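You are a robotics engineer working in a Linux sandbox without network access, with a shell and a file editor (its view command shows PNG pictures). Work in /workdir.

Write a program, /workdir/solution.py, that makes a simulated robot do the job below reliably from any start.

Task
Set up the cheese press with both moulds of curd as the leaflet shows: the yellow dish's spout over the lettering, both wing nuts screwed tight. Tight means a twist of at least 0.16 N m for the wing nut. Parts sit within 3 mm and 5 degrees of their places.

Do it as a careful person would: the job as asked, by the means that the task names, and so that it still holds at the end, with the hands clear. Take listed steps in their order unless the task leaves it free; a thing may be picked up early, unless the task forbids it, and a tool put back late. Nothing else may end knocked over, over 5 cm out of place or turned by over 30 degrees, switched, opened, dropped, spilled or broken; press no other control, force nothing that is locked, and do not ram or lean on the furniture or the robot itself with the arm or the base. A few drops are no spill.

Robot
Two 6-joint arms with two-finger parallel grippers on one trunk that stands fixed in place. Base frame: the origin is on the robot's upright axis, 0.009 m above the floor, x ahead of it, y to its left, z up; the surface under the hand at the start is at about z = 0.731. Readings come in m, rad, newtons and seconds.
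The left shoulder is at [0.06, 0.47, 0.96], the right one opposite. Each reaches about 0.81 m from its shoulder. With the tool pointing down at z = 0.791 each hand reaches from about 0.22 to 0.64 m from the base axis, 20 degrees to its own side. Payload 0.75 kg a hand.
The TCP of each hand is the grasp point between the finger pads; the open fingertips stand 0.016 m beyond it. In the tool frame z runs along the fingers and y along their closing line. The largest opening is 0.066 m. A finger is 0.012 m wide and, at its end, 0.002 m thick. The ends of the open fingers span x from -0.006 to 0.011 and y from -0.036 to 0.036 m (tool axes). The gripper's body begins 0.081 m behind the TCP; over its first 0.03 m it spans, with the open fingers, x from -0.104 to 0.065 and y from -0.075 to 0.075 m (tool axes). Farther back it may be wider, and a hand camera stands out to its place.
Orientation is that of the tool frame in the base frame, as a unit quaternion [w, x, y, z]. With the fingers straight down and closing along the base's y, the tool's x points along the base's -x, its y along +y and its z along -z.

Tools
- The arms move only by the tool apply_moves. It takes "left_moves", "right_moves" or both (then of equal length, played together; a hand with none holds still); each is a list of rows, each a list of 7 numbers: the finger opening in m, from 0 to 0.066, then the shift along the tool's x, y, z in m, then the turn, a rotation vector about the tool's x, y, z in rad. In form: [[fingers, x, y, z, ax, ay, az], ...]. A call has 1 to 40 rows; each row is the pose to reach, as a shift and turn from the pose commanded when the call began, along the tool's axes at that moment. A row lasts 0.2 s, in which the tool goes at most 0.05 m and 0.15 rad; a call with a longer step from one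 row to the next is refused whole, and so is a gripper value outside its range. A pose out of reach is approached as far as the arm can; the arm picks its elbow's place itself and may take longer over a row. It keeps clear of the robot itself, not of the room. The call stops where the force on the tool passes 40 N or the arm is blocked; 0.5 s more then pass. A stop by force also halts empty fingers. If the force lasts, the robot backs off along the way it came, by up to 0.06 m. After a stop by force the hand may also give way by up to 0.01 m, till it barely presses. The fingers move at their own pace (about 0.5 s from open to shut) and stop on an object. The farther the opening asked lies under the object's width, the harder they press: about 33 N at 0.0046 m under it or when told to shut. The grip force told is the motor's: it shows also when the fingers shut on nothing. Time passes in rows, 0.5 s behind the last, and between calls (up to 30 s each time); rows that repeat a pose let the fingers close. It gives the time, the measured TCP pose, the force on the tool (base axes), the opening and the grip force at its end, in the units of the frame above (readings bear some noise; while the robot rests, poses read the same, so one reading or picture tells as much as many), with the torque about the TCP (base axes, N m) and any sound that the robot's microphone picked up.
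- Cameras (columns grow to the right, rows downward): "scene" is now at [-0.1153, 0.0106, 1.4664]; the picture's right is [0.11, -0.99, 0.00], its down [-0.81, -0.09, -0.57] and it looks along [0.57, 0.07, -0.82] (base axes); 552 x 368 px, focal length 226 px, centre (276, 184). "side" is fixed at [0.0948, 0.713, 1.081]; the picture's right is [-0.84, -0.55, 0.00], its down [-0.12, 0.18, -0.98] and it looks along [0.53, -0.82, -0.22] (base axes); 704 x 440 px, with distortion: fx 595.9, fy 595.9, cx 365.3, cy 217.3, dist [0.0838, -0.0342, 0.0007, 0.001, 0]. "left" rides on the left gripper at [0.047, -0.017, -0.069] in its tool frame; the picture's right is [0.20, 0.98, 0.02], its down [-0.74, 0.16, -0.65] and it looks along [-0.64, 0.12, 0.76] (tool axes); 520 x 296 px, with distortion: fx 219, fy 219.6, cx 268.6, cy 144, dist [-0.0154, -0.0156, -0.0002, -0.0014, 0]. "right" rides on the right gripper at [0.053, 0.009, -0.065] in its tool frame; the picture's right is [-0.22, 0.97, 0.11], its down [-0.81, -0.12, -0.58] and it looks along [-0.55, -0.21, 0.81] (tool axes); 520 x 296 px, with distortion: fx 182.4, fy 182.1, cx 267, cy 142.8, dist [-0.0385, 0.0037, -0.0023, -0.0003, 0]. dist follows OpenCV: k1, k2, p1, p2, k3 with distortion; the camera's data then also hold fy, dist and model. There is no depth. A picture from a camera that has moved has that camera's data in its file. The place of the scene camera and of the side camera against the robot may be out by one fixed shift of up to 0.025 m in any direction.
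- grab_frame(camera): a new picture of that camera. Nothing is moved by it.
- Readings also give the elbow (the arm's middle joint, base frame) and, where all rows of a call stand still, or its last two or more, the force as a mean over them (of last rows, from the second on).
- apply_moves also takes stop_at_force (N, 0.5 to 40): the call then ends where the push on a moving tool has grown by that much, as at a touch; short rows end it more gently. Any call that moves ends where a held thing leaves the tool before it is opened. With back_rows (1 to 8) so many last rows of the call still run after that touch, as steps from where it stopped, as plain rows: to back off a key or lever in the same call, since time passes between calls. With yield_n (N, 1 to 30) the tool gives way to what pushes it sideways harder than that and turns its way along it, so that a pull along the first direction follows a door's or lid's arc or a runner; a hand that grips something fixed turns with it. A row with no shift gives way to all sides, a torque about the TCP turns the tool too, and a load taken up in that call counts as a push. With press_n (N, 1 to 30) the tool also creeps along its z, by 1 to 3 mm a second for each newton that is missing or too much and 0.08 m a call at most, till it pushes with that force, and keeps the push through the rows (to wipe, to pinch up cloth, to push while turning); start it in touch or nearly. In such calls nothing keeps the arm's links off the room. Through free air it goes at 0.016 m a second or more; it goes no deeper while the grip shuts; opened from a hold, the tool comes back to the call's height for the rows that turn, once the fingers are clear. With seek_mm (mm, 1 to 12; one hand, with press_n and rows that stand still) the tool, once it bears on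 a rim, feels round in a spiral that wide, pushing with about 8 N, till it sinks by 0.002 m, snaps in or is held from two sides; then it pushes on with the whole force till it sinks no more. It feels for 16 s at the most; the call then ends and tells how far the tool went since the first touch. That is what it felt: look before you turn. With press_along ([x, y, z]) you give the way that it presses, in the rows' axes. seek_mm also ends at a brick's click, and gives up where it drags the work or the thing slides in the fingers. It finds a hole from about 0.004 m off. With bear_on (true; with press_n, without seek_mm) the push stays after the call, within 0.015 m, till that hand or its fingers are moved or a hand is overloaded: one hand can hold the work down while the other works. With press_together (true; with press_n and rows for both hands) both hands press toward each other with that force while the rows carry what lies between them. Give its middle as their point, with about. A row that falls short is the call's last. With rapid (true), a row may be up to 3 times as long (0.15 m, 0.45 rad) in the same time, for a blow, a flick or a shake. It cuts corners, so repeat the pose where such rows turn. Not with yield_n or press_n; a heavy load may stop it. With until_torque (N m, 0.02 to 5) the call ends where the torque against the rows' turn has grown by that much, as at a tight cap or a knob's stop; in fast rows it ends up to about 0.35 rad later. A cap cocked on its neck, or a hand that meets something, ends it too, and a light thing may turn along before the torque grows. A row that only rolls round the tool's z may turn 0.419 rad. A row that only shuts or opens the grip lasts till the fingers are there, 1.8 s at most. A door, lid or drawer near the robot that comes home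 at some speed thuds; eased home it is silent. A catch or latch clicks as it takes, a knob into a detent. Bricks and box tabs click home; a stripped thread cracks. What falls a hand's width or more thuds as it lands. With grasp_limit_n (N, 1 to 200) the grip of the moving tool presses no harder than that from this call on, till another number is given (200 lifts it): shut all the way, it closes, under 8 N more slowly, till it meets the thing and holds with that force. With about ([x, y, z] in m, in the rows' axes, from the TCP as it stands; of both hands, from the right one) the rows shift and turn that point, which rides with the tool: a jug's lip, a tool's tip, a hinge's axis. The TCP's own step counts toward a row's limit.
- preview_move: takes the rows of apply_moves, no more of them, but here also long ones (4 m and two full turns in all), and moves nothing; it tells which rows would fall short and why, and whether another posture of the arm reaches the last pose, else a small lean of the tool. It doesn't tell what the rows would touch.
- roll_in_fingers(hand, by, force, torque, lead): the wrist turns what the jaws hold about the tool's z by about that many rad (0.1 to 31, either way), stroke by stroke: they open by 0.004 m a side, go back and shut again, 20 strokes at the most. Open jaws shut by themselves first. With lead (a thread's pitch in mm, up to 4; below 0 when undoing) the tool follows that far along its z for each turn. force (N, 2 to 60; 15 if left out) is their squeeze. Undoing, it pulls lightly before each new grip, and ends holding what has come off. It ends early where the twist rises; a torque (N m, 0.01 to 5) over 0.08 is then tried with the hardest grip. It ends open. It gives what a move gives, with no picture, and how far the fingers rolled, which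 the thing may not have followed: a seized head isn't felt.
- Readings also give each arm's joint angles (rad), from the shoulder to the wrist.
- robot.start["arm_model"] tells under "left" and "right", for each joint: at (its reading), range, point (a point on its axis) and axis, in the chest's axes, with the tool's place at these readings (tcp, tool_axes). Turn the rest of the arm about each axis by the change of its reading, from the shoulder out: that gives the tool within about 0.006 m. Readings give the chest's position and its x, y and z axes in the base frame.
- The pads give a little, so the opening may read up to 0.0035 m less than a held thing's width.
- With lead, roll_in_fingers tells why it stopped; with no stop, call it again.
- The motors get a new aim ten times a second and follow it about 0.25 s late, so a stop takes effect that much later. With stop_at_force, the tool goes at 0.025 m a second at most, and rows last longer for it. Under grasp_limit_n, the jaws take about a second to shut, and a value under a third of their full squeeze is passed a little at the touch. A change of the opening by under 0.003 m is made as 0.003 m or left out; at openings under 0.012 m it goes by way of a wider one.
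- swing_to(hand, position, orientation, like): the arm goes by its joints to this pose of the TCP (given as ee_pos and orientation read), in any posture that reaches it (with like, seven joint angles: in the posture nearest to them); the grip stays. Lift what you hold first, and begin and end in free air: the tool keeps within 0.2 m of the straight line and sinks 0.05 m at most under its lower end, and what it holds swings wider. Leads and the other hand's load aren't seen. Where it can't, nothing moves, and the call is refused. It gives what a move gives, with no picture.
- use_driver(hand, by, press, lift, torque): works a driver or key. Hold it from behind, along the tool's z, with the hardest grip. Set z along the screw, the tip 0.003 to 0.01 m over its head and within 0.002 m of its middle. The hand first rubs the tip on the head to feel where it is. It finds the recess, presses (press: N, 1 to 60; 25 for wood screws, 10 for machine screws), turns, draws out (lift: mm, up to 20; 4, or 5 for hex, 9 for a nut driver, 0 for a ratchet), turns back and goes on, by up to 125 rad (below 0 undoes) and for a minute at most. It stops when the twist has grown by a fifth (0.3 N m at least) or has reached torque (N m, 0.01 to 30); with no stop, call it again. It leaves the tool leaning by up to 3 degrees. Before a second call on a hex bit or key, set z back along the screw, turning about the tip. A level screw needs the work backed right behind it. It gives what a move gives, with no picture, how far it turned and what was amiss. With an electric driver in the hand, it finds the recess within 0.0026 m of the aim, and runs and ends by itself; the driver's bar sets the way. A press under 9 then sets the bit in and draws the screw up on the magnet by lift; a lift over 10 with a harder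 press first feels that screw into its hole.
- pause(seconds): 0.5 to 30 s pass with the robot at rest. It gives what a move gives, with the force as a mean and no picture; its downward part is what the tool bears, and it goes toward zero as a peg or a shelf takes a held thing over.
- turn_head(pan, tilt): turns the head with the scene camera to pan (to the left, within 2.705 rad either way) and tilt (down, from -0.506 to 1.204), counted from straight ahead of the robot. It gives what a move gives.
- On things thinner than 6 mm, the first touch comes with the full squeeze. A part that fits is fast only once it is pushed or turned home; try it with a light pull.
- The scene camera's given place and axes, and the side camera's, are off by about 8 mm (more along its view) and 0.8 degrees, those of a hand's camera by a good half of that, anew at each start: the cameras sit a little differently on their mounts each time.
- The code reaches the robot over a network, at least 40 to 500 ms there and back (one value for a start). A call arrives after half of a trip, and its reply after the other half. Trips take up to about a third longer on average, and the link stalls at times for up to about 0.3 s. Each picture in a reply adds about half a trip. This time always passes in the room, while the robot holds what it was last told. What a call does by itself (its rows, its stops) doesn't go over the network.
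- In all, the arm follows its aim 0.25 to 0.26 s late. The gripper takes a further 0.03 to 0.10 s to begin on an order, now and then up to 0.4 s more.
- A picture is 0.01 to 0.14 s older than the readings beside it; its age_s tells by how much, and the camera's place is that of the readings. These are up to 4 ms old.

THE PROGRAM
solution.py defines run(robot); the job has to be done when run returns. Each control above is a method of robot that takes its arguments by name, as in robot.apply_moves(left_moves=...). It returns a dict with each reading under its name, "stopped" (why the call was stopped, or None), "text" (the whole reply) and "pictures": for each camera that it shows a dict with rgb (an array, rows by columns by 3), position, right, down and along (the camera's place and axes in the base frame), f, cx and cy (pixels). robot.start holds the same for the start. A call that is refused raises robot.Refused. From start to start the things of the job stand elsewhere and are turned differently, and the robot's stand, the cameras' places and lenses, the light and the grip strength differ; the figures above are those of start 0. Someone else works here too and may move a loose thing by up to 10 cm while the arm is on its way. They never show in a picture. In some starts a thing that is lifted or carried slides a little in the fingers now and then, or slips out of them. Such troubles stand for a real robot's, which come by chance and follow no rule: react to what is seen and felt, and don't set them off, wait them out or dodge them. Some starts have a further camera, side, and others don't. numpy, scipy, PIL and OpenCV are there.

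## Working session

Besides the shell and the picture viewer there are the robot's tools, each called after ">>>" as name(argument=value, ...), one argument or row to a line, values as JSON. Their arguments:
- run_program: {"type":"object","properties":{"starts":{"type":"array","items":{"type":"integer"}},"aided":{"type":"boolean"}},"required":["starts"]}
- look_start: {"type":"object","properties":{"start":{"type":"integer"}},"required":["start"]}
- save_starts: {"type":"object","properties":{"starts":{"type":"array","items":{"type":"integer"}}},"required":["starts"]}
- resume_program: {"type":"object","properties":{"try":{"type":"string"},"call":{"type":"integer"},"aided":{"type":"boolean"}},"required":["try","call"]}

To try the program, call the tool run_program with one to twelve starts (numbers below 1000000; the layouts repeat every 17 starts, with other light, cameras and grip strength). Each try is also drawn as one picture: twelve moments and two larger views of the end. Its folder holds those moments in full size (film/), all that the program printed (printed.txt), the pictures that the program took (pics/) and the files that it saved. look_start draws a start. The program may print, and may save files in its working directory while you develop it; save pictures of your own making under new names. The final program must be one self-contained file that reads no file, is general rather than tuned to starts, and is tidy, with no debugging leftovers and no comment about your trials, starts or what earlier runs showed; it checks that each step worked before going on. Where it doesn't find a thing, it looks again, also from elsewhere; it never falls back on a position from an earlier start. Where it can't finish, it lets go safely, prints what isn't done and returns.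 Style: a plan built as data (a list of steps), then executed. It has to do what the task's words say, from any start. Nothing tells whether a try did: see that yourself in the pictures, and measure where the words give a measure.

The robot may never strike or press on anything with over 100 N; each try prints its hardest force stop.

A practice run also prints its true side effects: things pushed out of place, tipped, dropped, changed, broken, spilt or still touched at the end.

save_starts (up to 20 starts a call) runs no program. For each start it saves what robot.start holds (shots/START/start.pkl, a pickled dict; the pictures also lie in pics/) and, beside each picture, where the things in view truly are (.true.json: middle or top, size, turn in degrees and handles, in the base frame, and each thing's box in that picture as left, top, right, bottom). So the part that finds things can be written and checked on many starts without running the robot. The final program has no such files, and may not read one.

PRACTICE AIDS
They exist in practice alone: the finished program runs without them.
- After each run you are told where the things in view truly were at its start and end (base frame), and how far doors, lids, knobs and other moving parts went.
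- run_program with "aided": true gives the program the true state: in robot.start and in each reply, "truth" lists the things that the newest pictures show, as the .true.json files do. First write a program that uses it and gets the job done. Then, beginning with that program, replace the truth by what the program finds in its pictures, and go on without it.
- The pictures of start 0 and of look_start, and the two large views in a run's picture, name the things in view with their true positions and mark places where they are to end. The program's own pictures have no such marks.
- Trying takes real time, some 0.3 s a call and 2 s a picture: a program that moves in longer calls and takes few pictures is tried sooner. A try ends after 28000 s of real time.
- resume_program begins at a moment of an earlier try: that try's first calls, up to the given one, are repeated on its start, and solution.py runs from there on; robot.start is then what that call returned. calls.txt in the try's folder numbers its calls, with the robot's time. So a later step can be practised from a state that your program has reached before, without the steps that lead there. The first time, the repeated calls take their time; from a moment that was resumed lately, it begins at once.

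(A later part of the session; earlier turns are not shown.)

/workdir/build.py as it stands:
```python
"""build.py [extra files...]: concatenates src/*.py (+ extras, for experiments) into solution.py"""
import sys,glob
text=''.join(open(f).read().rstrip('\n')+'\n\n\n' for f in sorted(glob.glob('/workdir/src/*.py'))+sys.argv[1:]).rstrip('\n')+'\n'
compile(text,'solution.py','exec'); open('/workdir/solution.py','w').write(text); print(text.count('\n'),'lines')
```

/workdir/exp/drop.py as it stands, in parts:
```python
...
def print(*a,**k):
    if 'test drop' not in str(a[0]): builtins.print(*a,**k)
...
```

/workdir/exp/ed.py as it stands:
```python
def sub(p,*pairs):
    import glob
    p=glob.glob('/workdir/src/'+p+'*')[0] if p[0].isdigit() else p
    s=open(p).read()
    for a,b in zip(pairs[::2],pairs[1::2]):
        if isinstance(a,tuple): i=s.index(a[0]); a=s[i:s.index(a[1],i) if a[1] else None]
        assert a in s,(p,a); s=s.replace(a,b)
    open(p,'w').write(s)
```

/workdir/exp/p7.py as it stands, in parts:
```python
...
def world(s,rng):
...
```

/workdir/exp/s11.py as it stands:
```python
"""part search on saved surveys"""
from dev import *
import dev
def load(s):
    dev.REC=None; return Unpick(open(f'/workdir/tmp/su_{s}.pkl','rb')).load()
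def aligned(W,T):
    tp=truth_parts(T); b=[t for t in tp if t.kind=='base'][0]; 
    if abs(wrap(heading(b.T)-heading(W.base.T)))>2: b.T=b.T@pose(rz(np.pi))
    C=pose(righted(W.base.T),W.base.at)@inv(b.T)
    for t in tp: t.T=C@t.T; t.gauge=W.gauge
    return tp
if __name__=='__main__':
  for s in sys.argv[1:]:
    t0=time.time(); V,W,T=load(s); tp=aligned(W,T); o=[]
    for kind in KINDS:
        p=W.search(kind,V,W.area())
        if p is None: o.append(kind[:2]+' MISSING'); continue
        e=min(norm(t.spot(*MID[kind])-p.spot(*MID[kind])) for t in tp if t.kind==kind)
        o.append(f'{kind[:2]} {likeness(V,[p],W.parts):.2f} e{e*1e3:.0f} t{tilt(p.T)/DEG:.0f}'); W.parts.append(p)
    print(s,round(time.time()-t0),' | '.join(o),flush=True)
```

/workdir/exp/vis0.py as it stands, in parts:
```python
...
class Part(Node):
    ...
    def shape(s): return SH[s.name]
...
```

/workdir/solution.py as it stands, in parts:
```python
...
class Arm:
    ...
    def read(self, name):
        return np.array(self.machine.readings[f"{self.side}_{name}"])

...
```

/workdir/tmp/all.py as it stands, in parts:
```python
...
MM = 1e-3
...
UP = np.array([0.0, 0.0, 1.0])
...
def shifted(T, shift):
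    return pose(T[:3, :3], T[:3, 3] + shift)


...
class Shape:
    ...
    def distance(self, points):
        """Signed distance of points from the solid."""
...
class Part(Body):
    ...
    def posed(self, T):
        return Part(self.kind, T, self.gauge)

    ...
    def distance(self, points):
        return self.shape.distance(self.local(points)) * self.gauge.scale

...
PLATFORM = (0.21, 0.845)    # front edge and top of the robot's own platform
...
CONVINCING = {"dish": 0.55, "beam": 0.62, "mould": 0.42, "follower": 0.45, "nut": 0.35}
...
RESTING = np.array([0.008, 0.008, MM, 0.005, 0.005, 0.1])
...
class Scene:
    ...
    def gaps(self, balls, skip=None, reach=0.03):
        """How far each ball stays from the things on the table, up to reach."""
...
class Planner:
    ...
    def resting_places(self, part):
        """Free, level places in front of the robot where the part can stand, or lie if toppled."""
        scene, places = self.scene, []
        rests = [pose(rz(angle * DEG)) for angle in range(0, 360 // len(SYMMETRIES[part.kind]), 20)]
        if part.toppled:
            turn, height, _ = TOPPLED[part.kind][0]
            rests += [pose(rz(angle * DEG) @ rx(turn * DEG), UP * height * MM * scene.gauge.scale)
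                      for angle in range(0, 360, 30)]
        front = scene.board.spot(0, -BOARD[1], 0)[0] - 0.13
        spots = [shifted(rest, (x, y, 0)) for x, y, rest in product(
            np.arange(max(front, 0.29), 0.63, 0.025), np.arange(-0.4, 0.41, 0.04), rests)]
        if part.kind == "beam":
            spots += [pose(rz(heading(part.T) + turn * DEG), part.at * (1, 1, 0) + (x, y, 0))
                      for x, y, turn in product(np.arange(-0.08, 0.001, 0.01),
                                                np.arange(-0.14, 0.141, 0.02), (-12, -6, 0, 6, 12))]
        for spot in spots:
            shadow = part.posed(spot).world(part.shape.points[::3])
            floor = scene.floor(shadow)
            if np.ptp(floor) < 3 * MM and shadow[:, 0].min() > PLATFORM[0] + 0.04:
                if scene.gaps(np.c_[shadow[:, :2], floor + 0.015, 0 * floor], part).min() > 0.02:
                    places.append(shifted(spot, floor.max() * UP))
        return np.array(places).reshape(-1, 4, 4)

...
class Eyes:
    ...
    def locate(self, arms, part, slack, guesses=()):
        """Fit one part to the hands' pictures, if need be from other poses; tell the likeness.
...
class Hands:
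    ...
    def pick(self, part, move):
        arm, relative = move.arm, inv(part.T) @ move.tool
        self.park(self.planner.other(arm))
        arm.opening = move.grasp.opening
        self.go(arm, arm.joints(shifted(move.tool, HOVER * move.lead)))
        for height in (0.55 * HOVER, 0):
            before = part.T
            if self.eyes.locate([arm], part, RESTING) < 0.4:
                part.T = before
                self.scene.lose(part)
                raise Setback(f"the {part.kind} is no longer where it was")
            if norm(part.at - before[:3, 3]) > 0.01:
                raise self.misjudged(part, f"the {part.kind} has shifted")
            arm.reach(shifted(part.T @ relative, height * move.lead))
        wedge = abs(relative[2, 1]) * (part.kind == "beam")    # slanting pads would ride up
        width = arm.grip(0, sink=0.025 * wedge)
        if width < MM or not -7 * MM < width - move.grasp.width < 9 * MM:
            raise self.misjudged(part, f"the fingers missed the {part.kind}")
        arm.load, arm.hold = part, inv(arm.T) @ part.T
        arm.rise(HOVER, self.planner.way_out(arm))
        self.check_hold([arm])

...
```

View /workdir/tmp/m.png

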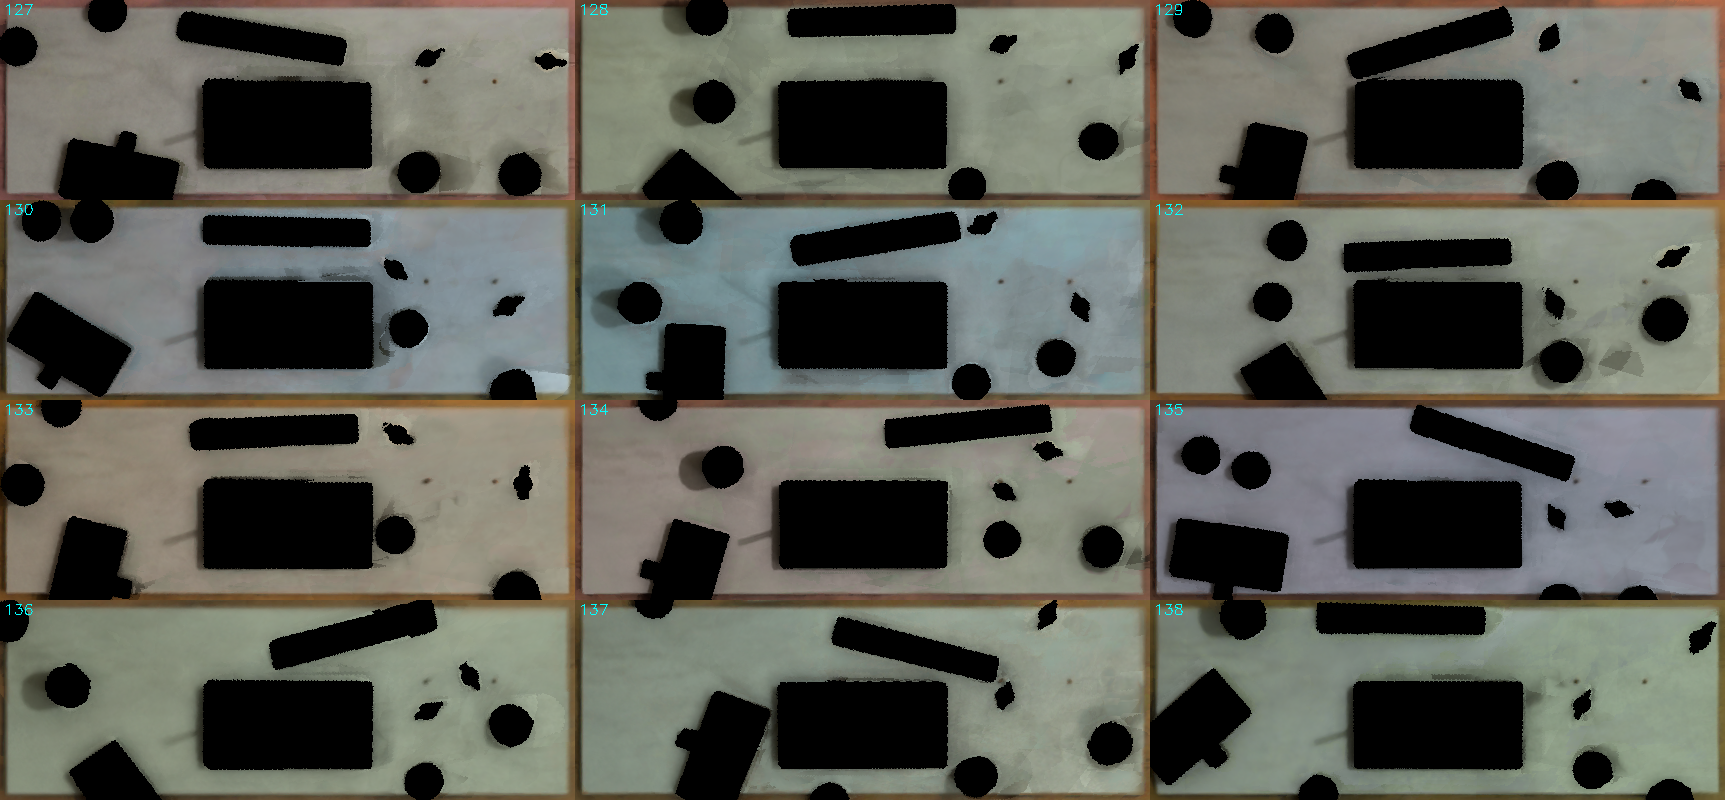

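```bash
cd /workdir && cat src/10_shapes.py; cat exp/p7.py
```

```text
# -------------------------------------------------------------------- shapes

class Shape:
    """A part at full size: solids that hide and collide, and edges that show in pictures.

    The builder methods take millimetres.
    """

    def __init__(self, spacing):
        self.spacing = spacing
        self.points, self.tangents = np.zeros((0, 3)), np.zeros((0, 3))
        self.flanks = np.zeros((0, 6))
        self.solids = []

    def add_edge(self, points, tangents):
        self.points = np.vstack([self.points, points * MM])
        self.tangents = np.vstack([self.tangents, tangents * MM])

    def steps(self, length, least=1):
        count = max(least, round(length / self.spacing))
        return (np.arange(count) + 0.5) / count

    def lines(self, *corners):
        corners = np.array(corners, float)
        for start, end in zip(corners, corners[1:]):
            t = self.steps(norm(end - start))[:, None]
            self.add_edge(start + t * (end - start), np.ones_like(t) * (end - start) / len(t))
        return self

    def frame(self, x, y, z):
        return self.lines((-x, -y, z), (x, -y, z), (x, y, z), (-x, y, z), (-x, -y, z))

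    def circle(self, x, z, radius):
        a = 2 * np.pi * self.steps(2 * np.pi * radius, 12)
        self.add_edge(np.c_[x + radius * np.cos(a), radius * np.sin(a), z + 0 * a],
                      np.c_[-np.sin(a), np.cos(a), 0 * a] * 2 * np.pi * radius / len(a))
        return self

    def flank(self, x, low, high, radius, top_radius=None):
        """The two outlines of an upright cylinder, which depend on where it is seen from."""
        t = self.steps(high - low, 3)
        radii = radius + t * ((top_radius or radius) - radius)
        rows = np.c_[x + 0 * t, 0 * t, low + t * (high - low), radii, (high - low) / len(t) + 0 * t]
        for side in (-1, 1):
            self.flanks = np.vstack([self.flanks, np.c_[rows * MM, side + 0 * t]])
        return self

    def block(self, low, high, hollow=False, round_=False):
        low, high = np.array(low) * MM, np.array(high) * MM
        self.solids.append(((low + high) / 2, (high - low) / 2, hollow, round_))
        return self

    def rod(self, x, low, high, radius, hollow=False):
        return self.block((x - radius, -radius, low), (x + radius, radius, high), hollow, True)

    def brick(self, x, y, low, high):
        for corner in ((-x, -y), (x, -y), (x, y), (-x, y)):
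            self.lines((*corner, low), (*corner, high))
        return self.block((-x, -y, low), (x, y, high)).frame(x, y, low).frame(x, y, high)

    @cached_property
    def radius(self):
        return norm(self.points).max()

    @cached_property
    def middle(self):
        return UP * self.points[:, 2].max() / 2

    @cached_property
    def foot(self):
        return self.points[self.points[:, 2] < 3 * MM] * (1, 1, 0)

    def edges(self, eye):
        centre, radius, step, side = self.flanks[:, :3], *self.flanks[:, 3:].T
        toward = eye[:2] - centre[:, :2]
        outside = norm(toward) > radius
        a = (np.arctan2(toward[:, 1], toward[:, 0])
             + side * np.arccos(radius / np.maximum(norm(toward), radius)))
        points = centre + radius[:, None] * np.c_[np.cos(a), np.sin(a), 0 * a]
        return (np.vstack([self.points, points]),
                np.vstack([self.tangents, np.outer(step * outside, UP)]))

    @cached_property
    def aspect_table(self):
        table = np.zeros((24, 13, 3, 96), np.float32)
        for azimuth, polar in np.ndindex(24, 13):
            way = rz(azimuth * 15 * DEG) @ ry(polar * 15 * DEG) @ UP
            points, tangents = self.edges(eye := self.middle + 0.3 * way)
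            in_sight = self.thickness(eye, points) < 0.8 * MM
            lengths = np.cumsum(norm(np.cross(tangents, way)) * in_sight)
            chosen = np.searchsorted(lengths, lengths[-1] * (np.arange(48) + 0.5) / 48)
            table[azimuth, polar] = np.r_[points[chosen] - self.middle, tangents[chosen]].T
        return table

    def aspects(self, eyes):
        """For eyes at these offsets from the middle: edge points in sight, then tangents."""
        angles = np.arctan2(eyes[:, 1], eyes[:, 0]), np.arctan2(norm(eyes[:, :2]), eyes[:, 2])
        return self.aspect_table[tuple(np.rint(np.array(angles) / (15 * DEG)).astype(int))]

    def thickness(self, eye, points):
        """Length of solid on each line of sight."""
        rays = points - eye + 1e-12
        flat = (rays[:, :2] ** 2).sum(1)
        total = np.zeros(len(points))
        for centre, half, hollow, round_ in self.solids:
            origin = eye - centre
            ends = (-half - origin) / rays, (half - origin) / rays
            enter, leave = np.minimum(*ends).max(1), np.maximum(*ends).min(1)
            if round_:
                middle = -rays[:, :2] @ origin[:2] / flat
                chord = middle ** 2 - (origin[:2] @ origin[:2] - half[0] ** 2) / flat
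                chord = np.sqrt(np.maximum(chord, 0))
                enter, leave = np.maximum(enter, middle - chord), np.minimum(leave, middle + chord)
            inside = np.maximum(np.minimum(leave, 1) - np.maximum(enter, 0), 0)
            total += -inside if hollow else inside
        return total * norm(rays)

    def distance(self, points):
        """Signed distance of points from the solid."""
        total = np.full(len(points), np.inf)
        for centre, half, hollow, round_ in self.solids:
            gaps = np.abs(points - centre) - half
            if round_:
                gaps = np.c_[norm(points[:, :2] - centre[:2]) - half[0], gaps[:, 2]]
            if hollow:
                gaps[:, -1] = centre[2] - half[2] - points[:, 2]
            distance = norm(np.maximum(gaps, 0)) + np.minimum(gaps.max(1), 0)
            total = np.maximum(total, -distance) if hollow else np.minimum(total, distance)
        return total


BOARD = (450, 149.6, 12)
DECK, RAIL_TOP, STUD_X, STUD_TOP = 35, 38.5, 108.1, 174
DISH_FLOOR, RING_TOP, RING_X = 6, 9, 42.5
CURD_TOP, MOULD_TOP, FOLLOWER_TOP, BEAM_TOP, HUB_TOP = 49.6, 69.9, 50, 19.5, 10.8


def base_shape():
    shape = Shape(5).brick(129.6, 64.4, 3.1, 33.8)
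    for x in (-STUD_X, STUD_X):
        shape.rod(x, 33.8, STUD_TOP, 3.8).flank(x, 42, STUD_TOP - 3, 3.8)
        shape.circle(x, STUD_TOP, 3.1).circle(x, 39.3, 7.2)
    return shape


def dish_shape():
    shape = Shape(5).brick(84.7, 42.4, 0, 22.8).frame(81.3, 38.9, 22.8)
    shape.block((-81.3, -38.9, DISH_FLOOR), (81.3, 38.9, 22.8), hollow=True)
    for side in (-1, 1):
        for radius, hollow in ((33.2, False), (30.2, True)):
            shape.rod(side * RING_X, DISH_FLOOR, RING_TOP, radius, hollow)
            shape.circle(side * RING_X, DISH_FLOOR, radius)
        shape.lines((side * 11, -72, 16.4), (side * 11, -43, 16.4))
    return shape.block((-11, -72, 4), (11, -42.4, 16.4)).lines((-11, -72, 6.8), (11, -72, 6.8))


def mould_shape():
    shape = Shape(5).rod(0, 0, 69, 28.9).rod(0, CURD_TOP, 69, 27.4, hollow=True)
    shape.circle(0, 0, 28.6).flank(0, 0, 67, 28.95).circle(0, CURD_TOP, 26.6)
    return shape.circle(0, MOULD_TOP, 29.9).circle(0, 69.2, 27.4)


def follower_shape():
    shape = Shape(4).rod(0, 0, 12.8, 25.7).rod(0, 12.8, FOLLOWER_TOP, 12.6)
    shape.circle(0, 1.9, 25.7).circle(0, 12.8, 25.7).flank(0, 2, 12.8, 25.7).circle(0, 18.1, 12.8)
    return shape.circle(0, FOLLOWER_TOP, 12.1).flank(0, 18, FOLLOWER_TOP, 12.7)


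def beam_shape():
    shape = Shape(4).brick(128, 15.8, 0, BEAM_TOP)
    for x in (-STUD_X, STUD_X):
        shape.rod(x, 0, BEAM_TOP, 4.85, hollow=True).circle(x, BEAM_TOP, 4.85)
    return shape


def nut_shape():
    shape = Shape(2.5).rod(0, 0, 4, 9.4).rod(0, 4, HUB_TOP, 8.8).rod(0, 0, HUB_TOP, 3.8, True)
    shape.circle(0, 0, 9.8).circle(0, HUB_TOP, 8.8).circle(0, HUB_TOP, 3.8)
    wing = ((10.6, 1), (24.7, 11.4), (25.8, 18), (23.7, 23.4), (16, 23.4), (8, 11.6))
    for side in (-1, 1):
        for x, z in ((12, 9), (16.5, 13), (21, 18)):
            shape.block((side * x - 4, -1.6, z - 5), (side * x + 4, 1.6, z + 5))
        for y in (-1.6, 1.6):
            shape.lines(*[(side * x, y, z) for x, z in wing])
    return shape.flank(0, 0, HUB_TOP, 9.8, 8.8)


SHAPES = {
    "board": Shape(10).block(-np.array(BOARD), (*BOARD[:2], 0)).frame(*BOARD[:2], 0),
    "base": base_shape(), "dish": dish_shape(), "mould": mould_shape(),
    "follower": follower_shape(), "beam": beam_shape(), "nut": nut_shape(),
    "curd": Shape(3).circle(0, CURD_TOP, 26.6),
    "leaflet": Shape(10).block((-210, -152, -170), (210, 152, 0)).frame(210, 152, 0),
    "finger": Shape(3).lines((8.2, 2.4, 16), (15.5, 18, -20))
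                      .lines((8.2, 0, 16), (-1.4, 0, 16), (-21.4, 5.4, -40)),
}

# Cross-sections of one finger in tool axes: z, least x, greatest x, inner y, outer y.
FINGER = MM * np.array([
    (16, -1.5, 8.2, 0, 2.4), (-20, -14.3, 16, 3.5, 18), (-30, -18, 18.5, 4.5, 22.5),
    (-42, -22, 25, 5.6, 27), (-50, -25, 28, 6.4, 28), (-58, -26, 27, 7, 28),
    (-66, -20, 19, 8, 30), (-82, -20, 19, 8, 36)])


class Gauge:
    """The size of this press against the shapes, common to all of its parts."""

    size = 1

    def __init__(self, scale):
        self.scale = scale

    def nudge(self, change):
        self.scale += change[0]


class Body:
    """Something whose pose is estimated."""

    size = 6

    def __init__(self, T):
        self.T = T

    @property
    def at(self):
        return self.T[:3, 3]

    def nudge(self, change):
        self.T = twisted(self.T, change)


class Part(Body):
    def __init__(self, kind, T, gauge):
        super().__init__(T)
        self.kind, self.shape, self.gauge = kind, SHAPES[kind], gauge

    @property
    def middle(self):
        return self.world(self.shape.middle)

    @property
    def toppled(self):
        return tilt(self.T) > 45 * DEG

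    def posed(self, T):
        return Part(self.kind, T, self.gauge)

    def flipped(self, axis):
        return turned(self.T, rot(np.pi * axis), self.middle)

    def local(self, points):
        return apply(inv(self.T), points) / self.gauge.scale

    def world(self, points):
        return apply(self.T, np.asarray(points) * self.gauge.scale)

    def distance(self, points):
        return self.shape.distance(self.local(points)) * self.gauge.scale

    def spot(self, x, y, z):
        """The point at these millimetres of the shape."""
        return self.world(np.array([x, y, z]) * MM)


"""offline planning over the layouts, from the true places"""
from dev import *
import json
class FakeArm(Arm):
    def __init__(s,h,L): s.side=h; s.linkage=L; s.opening=OPEN; s.q0=station(s,*PARK)
    def stance(s): return Stance(s.linkage,s.q0,s.linkage.read_pose(s.q0),s.opening)
def world(s,rng):
    T=[]
    for f in glob.glob(f'/workdir/shots/{s}/pics/*.true.json'):
        j=json.load(open(f)); T+=j if isinstance(j,list) else j['things']
    tp=truth_parts(T); b=[t for t in tp if t.kind=='board'][0]; base=[t for t in tp if t.kind=='base'][0]
    W=Scene(b,base); W.parts+=[t for t in tp if t.kind not in('board','base')]
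    W.leaflet=Part('leaflet',b.T@pose(rx(60*DEG),(0,.24,.12)),Gauge(1)); A=[]
    for h,m in zip(SIDES,MOUNTS):
        L=Linkage(h); L.errors[:6]=rng.uniform(-1,1,6)*[.03,.006,.012,.1,.05,.07]; L.mount=m; A.append(FakeArm(h,L))
    return W,A
import s11; V=s11.load('018_start0')[0]; MOUNTS=[V[1].stance.linkage.mount,V[9].stance.linkage.mount]
def go(P,a,q):
    try: r=P.route(a,q); o=''
    except Setback: o='!'
    a.q0=q; return o
def plan(W,A):
    P=Planner(W,A); out=''
    for kind in('dish','mould','follower','beam','nut'):
        for side in ((0,) if kind in KEYED else (-1,1)):
            seat=Seat(W,kind,side); G=seat.goals(); out+=f'|{kind[:1]}'
            if not W.loose(kind): out+='?'; p=Part(kind,G[0],W.gauge); W.parts.append(p); W.seated[kind,side]=p; continue
            p=max(W.loose(kind),key=lambda p:side*W.base.local(p.at)[0])
            for leg in range(4):
                try: t=P.transfer(p,G,seat.rise)
                except Setback as e: out+=' NONE'; break
                a=t.arm; a.opening=t.grasp.opening; out+=f' {a.side[0]}{180-tilt(t.tool)/DEG:.0f}:{t.cost:.0f}'+(f'x{abs(apply(t.grasp.T,PAD)[0])*1e3:.0f}' if kind in KEYED else '')+(f'c{abs(np.arcsin(t.tool[2,1]))/DEG:.0f}' if kind=='beam' else '')
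                if kind=='beam' and t.stopover is not None: out+=str((twist(p.T,t.stopover)[[0,1,5]]*(1e3,1e3,57.3)).round())
                out+=go(P,a,a.joints(shifted(t.tool,HOVER*t.lead))); a.load=p; a.hold=inv(t.grasp.T); a.opening=t.grasp.width
                rise=seat.rise if t.stopover is None else HOVER
                c,T=P.hold(a,t.grasp,p,G if t.stopover is None else [t.stopover],rise,RESERVE)
                out+=go(P,a,a.joints(shifted(T,rise*UP))); p.T=T@a.hold; a.load=None; a.opening=t.grasp.opening
                out+=go(P,a,station(a,*PARK))
                if t.stopover is None: break
            p.T=G[0]; W.seated[kind,side]=p; P.tried.clear()
    class H: arms=A; scene=W; eyes=None; planner=P
    for side in (-1,1):
        try: S=Spanner(H,W.seated['nut',side]); out+=f'|T {S.arm.side[0]}{S.lean/DEG:.0f}/{S.stroke/DEG:.0f}'
        except Setback: out+='|T NONE'
    return out
if __name__=='__main__':
  for s in map(int,sys.argv[1:]):
    t0=time.time(); out=plan(*world(s,np.random.default_rng())); print(s%17,round(time.time()-t0),out,flush=True)
```

```bash
cd /workdir/exp && nproc && sed -i 's/np.random.default_rng())); print/np.random.default_rng(s))); print/' p7.py && (seq 17 33 | xargs -P 4 -n 1 python p7.py | sort -n > ../tmp/p7_before.txt) && python - <<'E'
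from ed import sub
sub('10','BOARD = (450, 149.6, 12)\n','BOARD = (450, 149.6, 12)\nPEGS = np.array([(220, 30, 8), (330, 30, 8)])    # the tips of the board\'s two pegs\n')
sub('45',('        for spot in spots:\n            shadow','        return np.array(places)'),
'''        pegs = scene.board.world(PEGS * MM)
        for spot in spots:
            shadow = part.posed(spot).world(part.shape.points[::3])
            floor = scene.floor(shadow)
            if np.ptp(floor) < 3 * MM and shadow[:, 0].min() > PLATFORM[0] + 0.04:
                place = shifted(spot, floor.max() * UP)
                room = scene.gaps(np.c_[shadow[:, :2], floor + 0.015, 0 * floor], part).min()
                if room > 0.02 and part.posed(place).distance(pegs).min() > 0.01:
                    places.append(place)
''')
sub('60','''            if self.eyes.locate([arm], part, RESTING) < 0.4:''','''            if self.eyes.locate([arm], part, RESTING) < max(0.4, CONVINCING[part.kind] - 0.07):''')
E
(seq 17 33 | xargs -P 4 -n 1 python p7.py | sort -n > ../tmp/p7_after.txt); diff <(cut -d' ' -f1,3- ../tmp/p7_before.txt) <(cut -d' ' -f1,3- ../tmp/p7_after.txt); grep -c NONE ../tmp/p7_*.txt; cut -c1-230 ../tmp/p7_after.txt
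```

```text
2
../tmp/p7_after.txt:0
../tmp/p7_before.txt:0
0 41 |d l8:8x0 r8:2x29|m l22:6 r15:0|m r0:0|f l38:8 r15:1|f r0:0|b r22:17x0c21|n r30:3|n r8:0|T r-50/90|T r-5/180
1 35 |d l45:11x82|m r15:0|m r0:0|f l30:2|f r0:0|b r15:2x0c0|n r30:1|n r15:1|T l-35/90|T r0/180
2 38 |d l8:7x0 r8:2x0|m l53:11 r0:0|m r0:0|f r8:1|f r0:0|b r31:5x0c10|n r8:0|n r0:0|T r-15/90|T r0/180
3 47 |d l0:4x28|m l8:0|m r15:2|f l8:1|f r15:1|b l38:11x19c0|n r30:7 l0:0|n r15:1|T l0/180|T r-20/90
4 36 |d l8:6x0 r8:1x0|m r8:0|m r0:0|f l52:5|f l38:8 r0:0|b r34:9x0c16|n r22:1|n r0:0|T r-35/90|T r0/180
5 39 |d l0:7x0 r15:2x0|m l52:5|m r0:0|f l45:4|f r0:0|b r40:21x19c16|n r30:3|n r0:0|T l-45/90|T r0/180
6 35 |d l0:8x0 r8:2x28|m r15:0|m r0:0|f l38:3|f r30:2|b r42:20x0c21|n r30:3|n r0:0|T l-45/90|T r0/180
7 40 |d l8:5x29|m l30:1|m r15:2|f l15:1|f r22:1|b l36:62x77c21[  0. 100.  12.] l31:5x0c10|n r53:4|n r15:1|T l-20/90|T r-20/90
8 53 |d l0:7x0 r8:2x30|m r15:0|m r0:0|f l38:2|f l52:5|b r38:26x80c0|n r8:6 l22:1|n r0:0|T l-40/90|T r0/180
9 41 |d l38:6x29|m l38:3|m l0:5 r0:0|f r15:1|f r8:0|b r30:76x113c21[-30. -20.  -6.] r40:15x0c16|n r30:2|n r8:0|T l-30/90|T r0/180
10 36 |d l22:4x0|m r30:2|m r38:2|f l8:0|f l22:1|b l38:6x0c0|n r52:4|n r15:0|T l0/180|T r-25/90
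11 40 |d l8:6x0 r8:0x0|m l38:8 r0:0|m r0:0|f l52:6|f r0:0|b r25:3x0c10|n r15:1|n r0:0|T r-30/90|T r0/180
12 35 |d l38:8x30|m l38:2|m l38:3|f r15:1|f r0:0|b r36:15x0c21|n r30:4|n r0:0|T l-25/90|T r0/180
13 41 |d r23:3x0|m r8:0|m r0:0|f l45:5|f l38:8 r0:0|b r22:17x79c0|n r30:1|n r0:0|T r-45/90|T r0/180
14 40 |d r45:12x82|m l0:5 r0:0|m r0:0|f l52:6|f r15:1|b r27:8x0c16|n r15:1|n r0:0|T r-25/90|T r0/180
15 35 |d l8:5x30|m l22:1|m r22:2|f l30:2|f r15:1|b r27:8x0c16|n r0:5 l8:0|n r8:0|T l-15/90|T r-15/90
16 22 |d l0:15x0 l45:10x81|m r15:0|m r0:0|f l30:2|f l45:5|b r30:4x0c0|n r30:1|n r0:0|T l-35/90|T r0/180
```

```bash
cd /workdir && python build.py && awk 'length>100' solution.py | wc -l && python - <<'E'
import ast,re,collections
src=open('solution.py').read(); t=ast.parse(src)
names=set()
for n in ast.walk(t):
    if isinstance(n,(ast.FunctionDef,ast.ClassDef)): names.add(n.name)
    if isinstance(n,ast.Name) and isinstance(n.ctx,ast.Store): names.add(n.id)
    if isinstance(n,ast.Attribute) and isinstance(n.ctx,ast.Store): names.add(n.attr)
    if isinstance(n,ast.alias): names.add(n.asname or n.name)
    if isinstance(n,ast.arg): names.add(n.arg)
c=collections.Counter(re.findall(r'\w+',src))
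print('once only:',[n for n in names if c[n]<2])
E
grep -n -i -E "truth|open\(|pickle|debug|trial|start [0-9]|earlier run|print\(" solution.py; sed -n 1,40p solution.py; cp -r src tmp/src_bak11; cp solution.py tmp/solution_051.py
```

```text
2530 lines
0
once only: ['run']
2507:            print(f"Could not {step.words}: {setback}.")
2528:        print("Not done:", "; ".join(step.words for step in undone))
2530:        print("The press is set up and both wing nuts are tight.")
"""Set up the cheese press: dish, two moulds, two followers, beam, two wing nuts.

The robot photographs the table, fits edge models of the parts to the pictures and
calibrates both arms against them. Then it builds the plan as a list of steps and
executes it, looking before each grasp and checking the outcome of each step.
Poses are 4 x 4 matrices in the base frame; lengths are in metres unless marked MM.
"""
from collections import Counter
from contextlib import suppress
from copy import copy
from dataclasses import dataclass, replace
from functools import cached_property
from itertools import islice, product

import cv2
import numpy as np
from numpy.linalg import inv
from scipy.ndimage import uniform_filter1d
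from scipy.spatial.distance import cdist
from scipy.spatial.transform import Rotation

MM = 1e-3
DEG = np.pi / 180
UP = np.array([0.0, 0.0, 1.0])


class Setback(Exception):
    """Something did not work out; the step may be tried again."""


class Stopped(Setback):
    """The robot ended a move early."""


# ------------------------------------------------------------------ geometry

def rot(vector):
    return cv2.Rodrigues(np.array(vector, float))[0]
```

>>> run_program(
  starts=[139,140,141,142,143,144,145,146,147,148,149,150],
)

```text
start 139: the program ran to its end; ended at 1346 s after 638 calls; force stops 0; side effects: none; picture: runs/051_start139/film.png
truly, at the start (base frame, m): whey dish middle [0.357, 0.319, 0.765], turned -50.0 degrees; filled curd mould middle [0.524, -0.333, 0.787], turned -51.0 degrees; wooden follower middle [0.479, -0.21, 0.777], turned -52.0 degrees; filled curd mould middle [0.572, 0.43, 0.787], turned -51.0 degrees; wooden follower middle [0.484, 0.418, 0.777], turned -70.0 degrees; press beam middle [0.611, 0.025, 0.763], turned 110.0 degrees; wing nut middle [0.649, -0.158, 0.765], turned 106.0 degrees; wing nut middle [0.636, -0.302, 0.765], turned 155.0 degrees; cheese press base middle [0.483, 0.023, 0.836], turned -84.0 degrees; press parts board middle [0.521, 0.027, 0.752], turned -84.0 degrees
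truly, at the end (base frame, m): whey dish middle [0.468, 0.018, 0.798], turned -86.0 degrees; filled curd mould middle [0.485, -0.021, 0.825], turned -35.0 degrees; wooden follower middle [0.485, -0.021, 0.863], turned 40.0 degrees; filled curd mould middle [0.479, 0.059, 0.825], turned 122.0 degrees; wooden follower middle [0.478, 0.059, 0.863], turned -119.0 degrees; press beam middle [0.481, 0.019, 0.896], turned 94.0 degrees; wing nut middle [0.474, 0.122, 0.917], turned 138.0 degrees; wing nut middle [0.489, -0.082, 0.917], turned 139.0 degrees
The press is set up and both wing nuts are tight.

start 140: the program ran to its end; ended at 1518 s after 696 calls; force stops 0; side effects: none; picture: runs/051_start140/film.png
truly, at the start (base frame, m): whey dish middle [0.473, 0.12, 0.762], turned 29.0 degrees; filled curd mould middle [0.366, -0.188, 0.777], turned 133.0 degrees; wooden follower middle [0.629, 0.084, 0.774], turned 93.0 degrees; filled curd mould middle [0.442, -0.45, 0.783], turned 160.0 degrees; wooden follower middle [0.629, 0.246, 0.774], turned 21.0 degrees; press beam middle [0.648, -0.141, 0.76], turned 92.0 degrees; wing nut middle [0.61, -0.361, 0.762], turned -74.0 degrees; wing nut middle [0.546, -0.512, 0.762], turned -116.0 degrees; cheese press base middle [0.501, -0.146, 0.832], turned -95.0 degrees; press parts board middle [0.538, -0.149, 0.749], turned -95.0 degrees
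truly, at the end (base frame, m): whey dish middle [0.478, -0.142, 0.795], turned -93.0 degrees; filled curd mould middle [0.493, -0.103, 0.821], turned 24.0 degrees; wooden follower middle [0.489, -0.181, 0.858], turned -71.0 degrees; filled curd mould middle [0.489, -0.181, 0.821], turned 140.0 degrees; wooden follower middle [0.493, -0.103, 0.858], turned 49.0 degrees; press beam middle [0.49, -0.143, 0.891], turned 87.0 degrees; wing nut middle [0.496, -0.042, 0.912], turned -10.0 degrees; wing nut middle [0.485, -0.244, 0.912], turned 84.0 degrees
Could not stand the right mould in the dish: the right arm was stopped: stopped in row 7 (right hand): the held thing left the tool; the commanded pose is now the measured one.
The press is set up and both wing nuts are tight.

start 141: the program ran to its end; ended at 1334 s after 613 calls; force stops 0; side effects: none; picture: runs/051_start141/film.png
truly, at the start (base frame, m): whey dish middle [0.459, 0.217, 0.772], turned 126.0 degrees; filled curd mould middle [0.429, -0.279, 0.794], turned 43.0 degrees; wooden follower middle [0.529, -0.506, 0.784], turned -51.0 degrees; filled curd mould middle [0.591, 0.133, 0.794], turned 97.0 degrees; wooden follower middle [0.642, 0.262, 0.784], turned 49.0 degrees; press beam middle [0.634, -0.078, 0.77], turned 94.0 degrees; wing nut middle [0.568, -0.282, 0.772], turned 127.0 degrees; wing nut middle [0.557, -0.341, 0.772], turned 176.0 degrees; cheese press base middle [0.509, -0.098, 0.843], turned -90.0 degrees; press parts board middle [0.547, -0.098, 0.759], turned -90.0 degrees
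truly, at the end (base frame, m): whey dish middle [0.497, -0.099, 0.805], turned -93.0 degrees; filled curd mould middle [0.509, -0.139, 0.832], turned 9.0 degrees; wooden follower middle [0.508, -0.139, 0.87], turned 129.0 degrees; filled curd mould middle [0.513, -0.059, 0.832], turned 79.0 degrees; wooden follower middle [0.512, -0.059, 0.87], turned -23.0 degrees; press beam middle [0.51, -0.099, 0.903], turned 87.0 degrees; wing nut middle [0.515, 0.003, 0.924], turned -61.0 degrees; wing nut middle [0.506, -0.201, 0.924], turned 4.0 degrees
Could not put a follower on the left curd: the follower is no longer where it was.
The press is set up and both wing nuts are tight.

start 142: the program ran to its end; ended at 1469 s after 678 calls; force stops 0; side effects: none; picture: runs/051_start142/film.png
truly, at the start (base frame, m): whey dish middle [0.446, 0.293, 0.763], turned -67.0 degrees; filled curd mould middle [0.467, -0.259, 0.785], turned 34.0 degrees; wooden follower middle [0.437, 0.079, 0.775], turned -167.0 degrees; filled curd mould middle [0.482, -0.488, 0.785], turned 145.0 degrees; wooden follower middle [0.649, 0.253, 0.775], turned -148.0 degrees; press beam middle [0.658, -0.099, 0.761], turned 87.0 degrees; wing nut middle [0.61, -0.302, 0.763], turned 16.0 degrees; wing nut middle [0.544, -0.374, 0.763], turned -35.0 degrees; cheese press base middle [0.512, -0.085, 0.834], turned -90.0 degrees; press parts board middle [0.55, -0.085, 0.75], turned -90.0 degrees
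truly, at the end (base frame, m): whey dish middle [0.502, -0.09, 0.796], turned -91.0 degrees; filled curd mould middle [0.517, -0.051, 0.822], turned -32.0 degrees; wooden follower middle [0.515, -0.128, 0.86], turned -126.0 degrees; filled curd mould middle [0.514, -0.129, 0.822], turned 164.0 degrees; wooden follower middle [0.517, -0.05, 0.86], turned 174.0 degrees; press beam middle [0.517, -0.089, 0.893], turned 89.0 degrees; wing nut middle [0.518, 0.012, 0.914], turned 74.0 degrees; wing nut middle [0.513, -0.191, 0.914], turned -179.0 degrees
The press is set up and both wing nuts are tight.

start 143: the program ran to its end; ended at 1994 s after 857 calls; force stops 0; side effects: none; picture: runs/051_start143/film.png
truly, at the start (base frame, m): whey dish middle [0.434, 0.298, 0.77], turned -47.0 degrees; filled curd mould middle [0.421, -0.198, 0.792], turned -142.0 degrees; wooden follower middle [0.472, -0.315, 0.782], turned -44.0 degrees; filled curd mould middle [0.623, 0.399, 0.792], turned -23.0 degrees; wooden follower middle [0.6, 0.306, 0.782], turned -61.0 degrees; press beam middle [0.632, 0.011, 0.768], turned 85.0 degrees; wing nut middle [0.563, -0.142, 0.77], turned 159.0 degrees; wing nut middle [0.626, -0.231, 0.77], turned -73.0 degrees; cheese press base middle [0.508, 0.007, 0.842], turned -91.0 degrees; press parts board middle [0.547, 0.006, 0.756], turned -91.0 degrees
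truly, at the end (base frame, m): whey dish middle [0.494, 0.003, 0.803], turned -92.0 degrees; filled curd mould middle [0.507, -0.037, 0.83], turned 91.0 degrees; wooden follower middle [0.506, -0.038, 0.869], turned 26.0 degrees; filled curd mould middle [0.509, 0.043, 0.83], turned -66.0 degrees; wooden follower middle [0.509, 0.043, 0.869], turned 9.0 degrees; press beam middle [0.507, 0.003, 0.902], turned 88.0 degrees; wing nut middle [0.511, 0.106, 0.924], turned 143.0 degrees; wing nut middle [0.505, -0.101, 0.924], turned 3.0 degrees
Could not lower the beam over the studs: the left arm was stopped: stopped in row 7 (left hand): the held thing left the tool; the commanded pose is now the measured one.
Could not lower the beam over the studs: out of the left arm's reach.
Could not lower the beam over the studs: the beam sits too awkwardly in the fingers.
The press is set up and both wing nuts are tight.

start 144: the program ran to its end; ended at 1504 s after 724 calls; force stops 0; side effects: none; picture: runs/051_start144/film.png
truly, at the start (base frame, m): whey dish middle [0.44, 0.193, 0.773], turned 77.0 degrees; filled curd mould middle [0.428, -0.281, 0.796], turned -56.0 degrees; wooden follower middle [0.69, 0.211, 0.786], turned -147.0 degrees; filled curd mould middle [0.421, -0.443, 0.796], turned 94.0 degrees; wooden follower middle [0.639, 0.353, 0.786], turned 103.0 degrees; press beam middle [0.644, -0.035, 0.771], turned 80.0 degrees; wing nut middle [0.608, -0.298, 0.773], turned -67.0 degrees; wing nut middle [0.601, -0.49, 0.773], turned -98.0 degrees; cheese press base middle [0.506, -0.074, 0.848], turned -91.0 degrees; press parts board middle [0.546, -0.075, 0.759], turned -91.0 degrees
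truly, at the end (base frame, m): whey dish middle [0.491, -0.075, 0.808], turned -92.0 degrees; filled curd mould middle [0.506, -0.033, 0.836], turned -82.0 degrees; wooden follower middle [0.505, -0.116, 0.876], turned 176.0 degrees; filled curd mould middle [0.505, -0.117, 0.836], turned -161.0 degrees; wooden follower middle [0.507, -0.033, 0.876], turned 149.0 degrees; press beam middle [0.505, -0.074, 0.911], turned 89.0 degrees; wing nut middle [0.508, 0.033, 0.933], turned -140.0 degrees; wing nut middle [0.503, -0.183, 0.933], turned -140.0 degrees
Could not put the dish on the base, spout over the lettering: the left arm was stopped: stopped in row 7 (left hand): the held thing left the tool; the commanded pose is now the measured one.
Could not put the dish on the base, spout over the lettering: the dish does not go in.
The press is set up and both wing nuts are tight.

start 145: the program ran to its end; ended at 1537 s after 696 calls; force stops 0; side effects: none; picture: runs/051_start145/film.png
truly, at the start (base frame, m): whey dish middle [0.345, 0.186, 0.753], turned -127.0 degrees; filled curd mould middle [0.516, 0.172, 0.779], turned 75.0 degrees; wooden follower middle [0.416, -0.23, 0.769], turned 20.0 degrees; filled curd mould middle [0.651, 0.194, 0.779], turned 6.0 degrees; wooden follower middle [0.501, -0.429, 0.769], turned -30.0 degrees; press beam middle [0.66, -0.064, 0.754], turned 96.0 degrees; wing nut middle [0.639, -0.267, 0.756], turned -67.0 degrees; wing nut middle [0.629, -0.463, 0.756], turned 153.0 degrees; cheese press base middle [0.497, -0.062, 0.829], turned -86.0 degrees; press parts board middle [0.536, -0.059, 0.743], turned -86.0 degrees
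truly, at the end (base frame, m): whey dish middle [0.482, -0.064, 0.79], turned -85.0 degrees; filled curd mould middle [0.499, -0.104, 0.818], turned -168.0 degrees; wooden follower middle [0.493, -0.022, 0.857], turned 80.0 degrees; filled curd mould middle [0.493, -0.023, 0.818], turned 64.0 degrees; wooden follower middle [0.499, -0.103, 0.857], turned -135.0 degrees; press beam middle [0.497, -0.063, 0.891], turned 95.0 degrees; wing nut middle [0.487, 0.041, 0.913], turned -40.0 degrees; wing nut middle [0.506, -0.168, 0.913], turned 20.0 degrees
Could not put the dish on the base, spout over the lettering: the dish does not sit right.
Could not put a wing nut on the left stud: the nut is no longer where it was.
The press is set up and both wing nuts are tight.

start 146: the program ran to its end; ended at 1269 s after 637 calls; force stops 0; side effects: none; picture: runs/051_start146/film.png
truly, at the start (base frame, m): whey dish middle [0.367, 0.296, 0.764], turned 174.0 degrees; filled curd mould middle [0.419, -0.165, 0.787], turned -148.0 degrees; wooden follower middle [0.596, 0.297, 0.777], turned -22.0 degrees; filled curd mould middle [0.4, -0.318, 0.783], turned 5.0 degrees; wooden follower middle [0.605, 0.425, 0.777], turned -121.0 degrees; press beam middle [0.608, 0.056, 0.763], turned 113.0 degrees; wing nut middle [0.637, -0.128, 0.764], turned -27.0 degrees; wing nut middle [0.584, -0.352, 0.764], turned -126.0 degrees; cheese press base middle [0.484, 0.029, 0.837], turned -83.0 degrees; press parts board middle [0.523, 0.033, 0.751], turned -83.0 degrees
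truly, at the end (base frame, m): whey dish middle [0.47, 0.025, 0.798], turned -85.0 degrees; filled curd mould middle [0.481, 0.067, 0.826], turned 149.0 degrees; wooden follower middle [0.488, -0.014, 0.864], turned 2.0 degrees; filled curd mould middle [0.487, -0.014, 0.826], turned 179.0 degrees; wooden follower middle [0.481, 0.068, 0.864], turned -135.0 degrees; press beam middle [0.484, 0.027, 0.898], turned 95.0 degrees; wing nut middle [0.474, 0.131, 0.92], turned -84.0 degrees; wing nut middle [0.493, -0.078, 0.92], turned -144.0 degrees
The press is set up and both wing nuts are tight.

start 147: the program ran to its end; ended at 1432 s after 613 calls; force stops 0; side effects: none; picture: runs/051_start147/film.png
truly, at the start (base frame, m): whey dish middle [0.479, 0.184, 0.756], turned -125.0 degrees; filled curd mould middle [0.676, 0.128, 0.778], turned -14.0 degrees; wooden follower middle [0.679, 0.204, 0.768], turned 23.0 degrees; filled curd mould middle [0.369, -0.491, 0.778], turned 145.0 degrees; wooden follower middle [0.477, -0.341, 0.768], turned -26.0 degrees; press beam middle [0.637, -0.167, 0.754], turned 85.0 degrees; wing nut middle [0.567, -0.327, 0.756], turned 51.0 degrees; wing nut middle [0.499, -0.493, 0.756], turned -63.0 degrees; cheese press base middle [0.495, -0.159, 0.827], turned -94.0 degrees; press parts board middle [0.533, -0.162, 0.743], turned -94.0 degrees; oak tile frame middle [0.351, -0.148, 0.651], turned -94.0 degrees; tile parts board middle [0.388, -0.151, 0.641], turned -94.0 degrees
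truly, at the end (base frame, m): whey dish middle [0.477, -0.156, 0.789], turned -91.0 degrees; filled curd mould middle [0.491, -0.116, 0.816], turned -25.0 degrees; wooden follower middle [0.492, -0.116, 0.854], turned -15.0 degrees; filled curd mould middle [0.489, -0.196, 0.816], turned 49.0 degrees; wooden follower middle [0.489, -0.196, 0.854], turned 65.0 degrees; press beam middle [0.49, -0.157, 0.887], turned 89.0 degrees; wing nut middle [0.492, -0.054, 0.909], turned -106.0 degrees; wing nut middle [0.488, -0.259, 0.909], turned -106.0 degrees
Could not put the dish on the base, spout over the lettering: the dish is no longer where it was.
The press is set up and both wing nuts are tight.

start 148: the program ran to its end; ended at 1445 s after 650 calls; force stops 0; side effects: none; picture: runs/051_start148/film.png
truly, at the start (base frame, m): whey dish middle [0.392, 0.23, 0.755], turned 178.0 degrees; filled curd mould middle [0.642, 0.235, 0.778], turned 70.0 degrees; wooden follower middle [0.427, -0.362, 0.768], turned -41.0 degrees; filled curd mould middle [0.516, 0.302, 0.778], turned -140.0 degrees; wooden follower middle [0.388, -0.225, 0.768], turned -165.0 degrees; press beam middle [0.617, -0.076, 0.753], turned 99.0 degrees; wing nut middle [0.64, -0.245, 0.755], turned -58.0 degrees; wing nut middle [0.509, -0.4, 0.755], turned -154.0 degrees; cheese press base middle [0.48, -0.054, 0.83], turned -90.0 degrees; press parts board middle [0.52, -0.054, 0.741], turned -90.0 degrees
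truly, at the end (base frame, m): whey dish middle [0.466, -0.055, 0.79], turned -90.0 degrees; filled curd mould middle [0.48, -0.097, 0.818], turned 7.0 degrees; wooden follower middle [0.481, -0.096, 0.858], turned 134.0 degrees; filled curd mould middle [0.481, -0.014, 0.818], turned 147.0 degrees; wooden follower middle [0.481, -0.014, 0.858], turned -102.0 degrees; press beam middle [0.479, -0.054, 0.892], turned 90.0 degrees; wing nut middle [0.48, 0.053, 0.915], turned -147.0 degrees; wing nut middle [0.48, -0.162, 0.915], turned 98.0 degrees
Could not lower the beam over the studs: the right arm was stopped: stopped in row 10 (right hand): the held thing left the tool; the commanded pose is now the measured one.
Could not lower the beam over the studs: the right arm was stopped: stopped in row 8 (right hand): the held thing left the tool; the commanded pose is now the measured one.
The press is set up and both wing nuts are tight.

start 149: the program ran to its end; ended at 1261 s after 608 calls; force stops 0; side effects: none; picture: runs/051_start149/film.png
truly, at the start (base frame, m): whey dish middle [0.388, 0.114, 0.764], turned -149.0 degrees; filled curd mould middle [0.441, -0.329, 0.789], turned -147.0 degrees; wooden follower middle [0.651, 0.1, 0.779], turned -21.0 degrees; filled curd mould middle [0.5, -0.495, 0.789], turned 154.0 degrees; wooden follower middle [0.555, 0.127, 0.779], turned 46.0 degrees; press beam middle [0.619, -0.122, 0.764], turned 90.0 degrees; wing nut middle [0.533, -0.321, 0.766], turned 23.0 degrees; wing nut middle [0.597, -0.509, 0.766], turned -63.0 degrees; cheese press base middle [0.507, -0.134, 0.841], turned -92.0 degrees; press parts board middle [0.547, -0.136, 0.752], turned -92.0 degrees
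truly, at the end (base frame, m): whey dish middle [0.485, -0.13, 0.801], turned -90.0 degrees; filled curd mould middle [0.5, -0.088, 0.829], turned 116.0 degrees; wooden follower middle [0.499, -0.172, 0.868], turned 113.0 degrees; filled curd mould middle [0.499, -0.172, 0.829], turned -106.0 degrees; wooden follower middle [0.501, -0.088, 0.868], turned 23.0 degrees; press beam middle [0.501, -0.13, 0.903], turned 90.0 degrees; wing nut middle [0.499, -0.023, 0.926], turned 84.0 degrees; wing nut middle [0.5, -0.238, 0.926], turned 2.0 degrees
The press is set up and both wing nuts are tight.

start 150: the program ran to its end; ended at 1381 s after 594 calls; force stops 0; side effects: none; picture: runs/051_start150/film.png
truly, at the start (base frame, m): whey dish middle [0.397, 0.149, 0.754], turned -13.0 degrees; filled curd mould middle [0.547, 0.264, 0.777], turned -149.0 degrees; wooden follower middle [0.475, -0.329, 0.767], turned -59.0 degrees; filled curd mould middle [0.386, -0.521, 0.777], turned -166.0 degrees; wooden follower middle [0.67, 0.205, 0.767], turned 118.0 degrees; press beam middle [0.635, -0.134, 0.752], turned 93.0 degrees; wing nut middle [0.634, -0.33, 0.754], turned 60.0 degrees; wing nut middle [0.56, -0.529, 0.754], turned 178.0 degrees; cheese press base middle [0.488, -0.158, 0.829], turned -89.0 degrees; press parts board middle [0.527, -0.157, 0.74], turned -89.0 degrees
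truly, at the end (base frame, m): whey dish middle [0.47, -0.158, 0.789], turned -88.0 degrees; filled curd mould middle [0.484, -0.115, 0.817], turned -97.0 degrees; wooden follower middle [0.486, -0.197, 0.856], turned 142.0 degrees; filled curd mould middle [0.486, -0.198, 0.817], turned -133.0 degrees; wooden follower middle [0.484, -0.116, 0.856], turned 85.0 degrees; press beam middle [0.483, -0.158, 0.891], turned 92.0 degrees; wing nut middle [0.48, -0.051, 0.913], turned -29.0 degrees; wing nut middle [0.488, -0.265, 0.913], turned -46.0 degrees
The press is set up and both wing nuts are tight.
```

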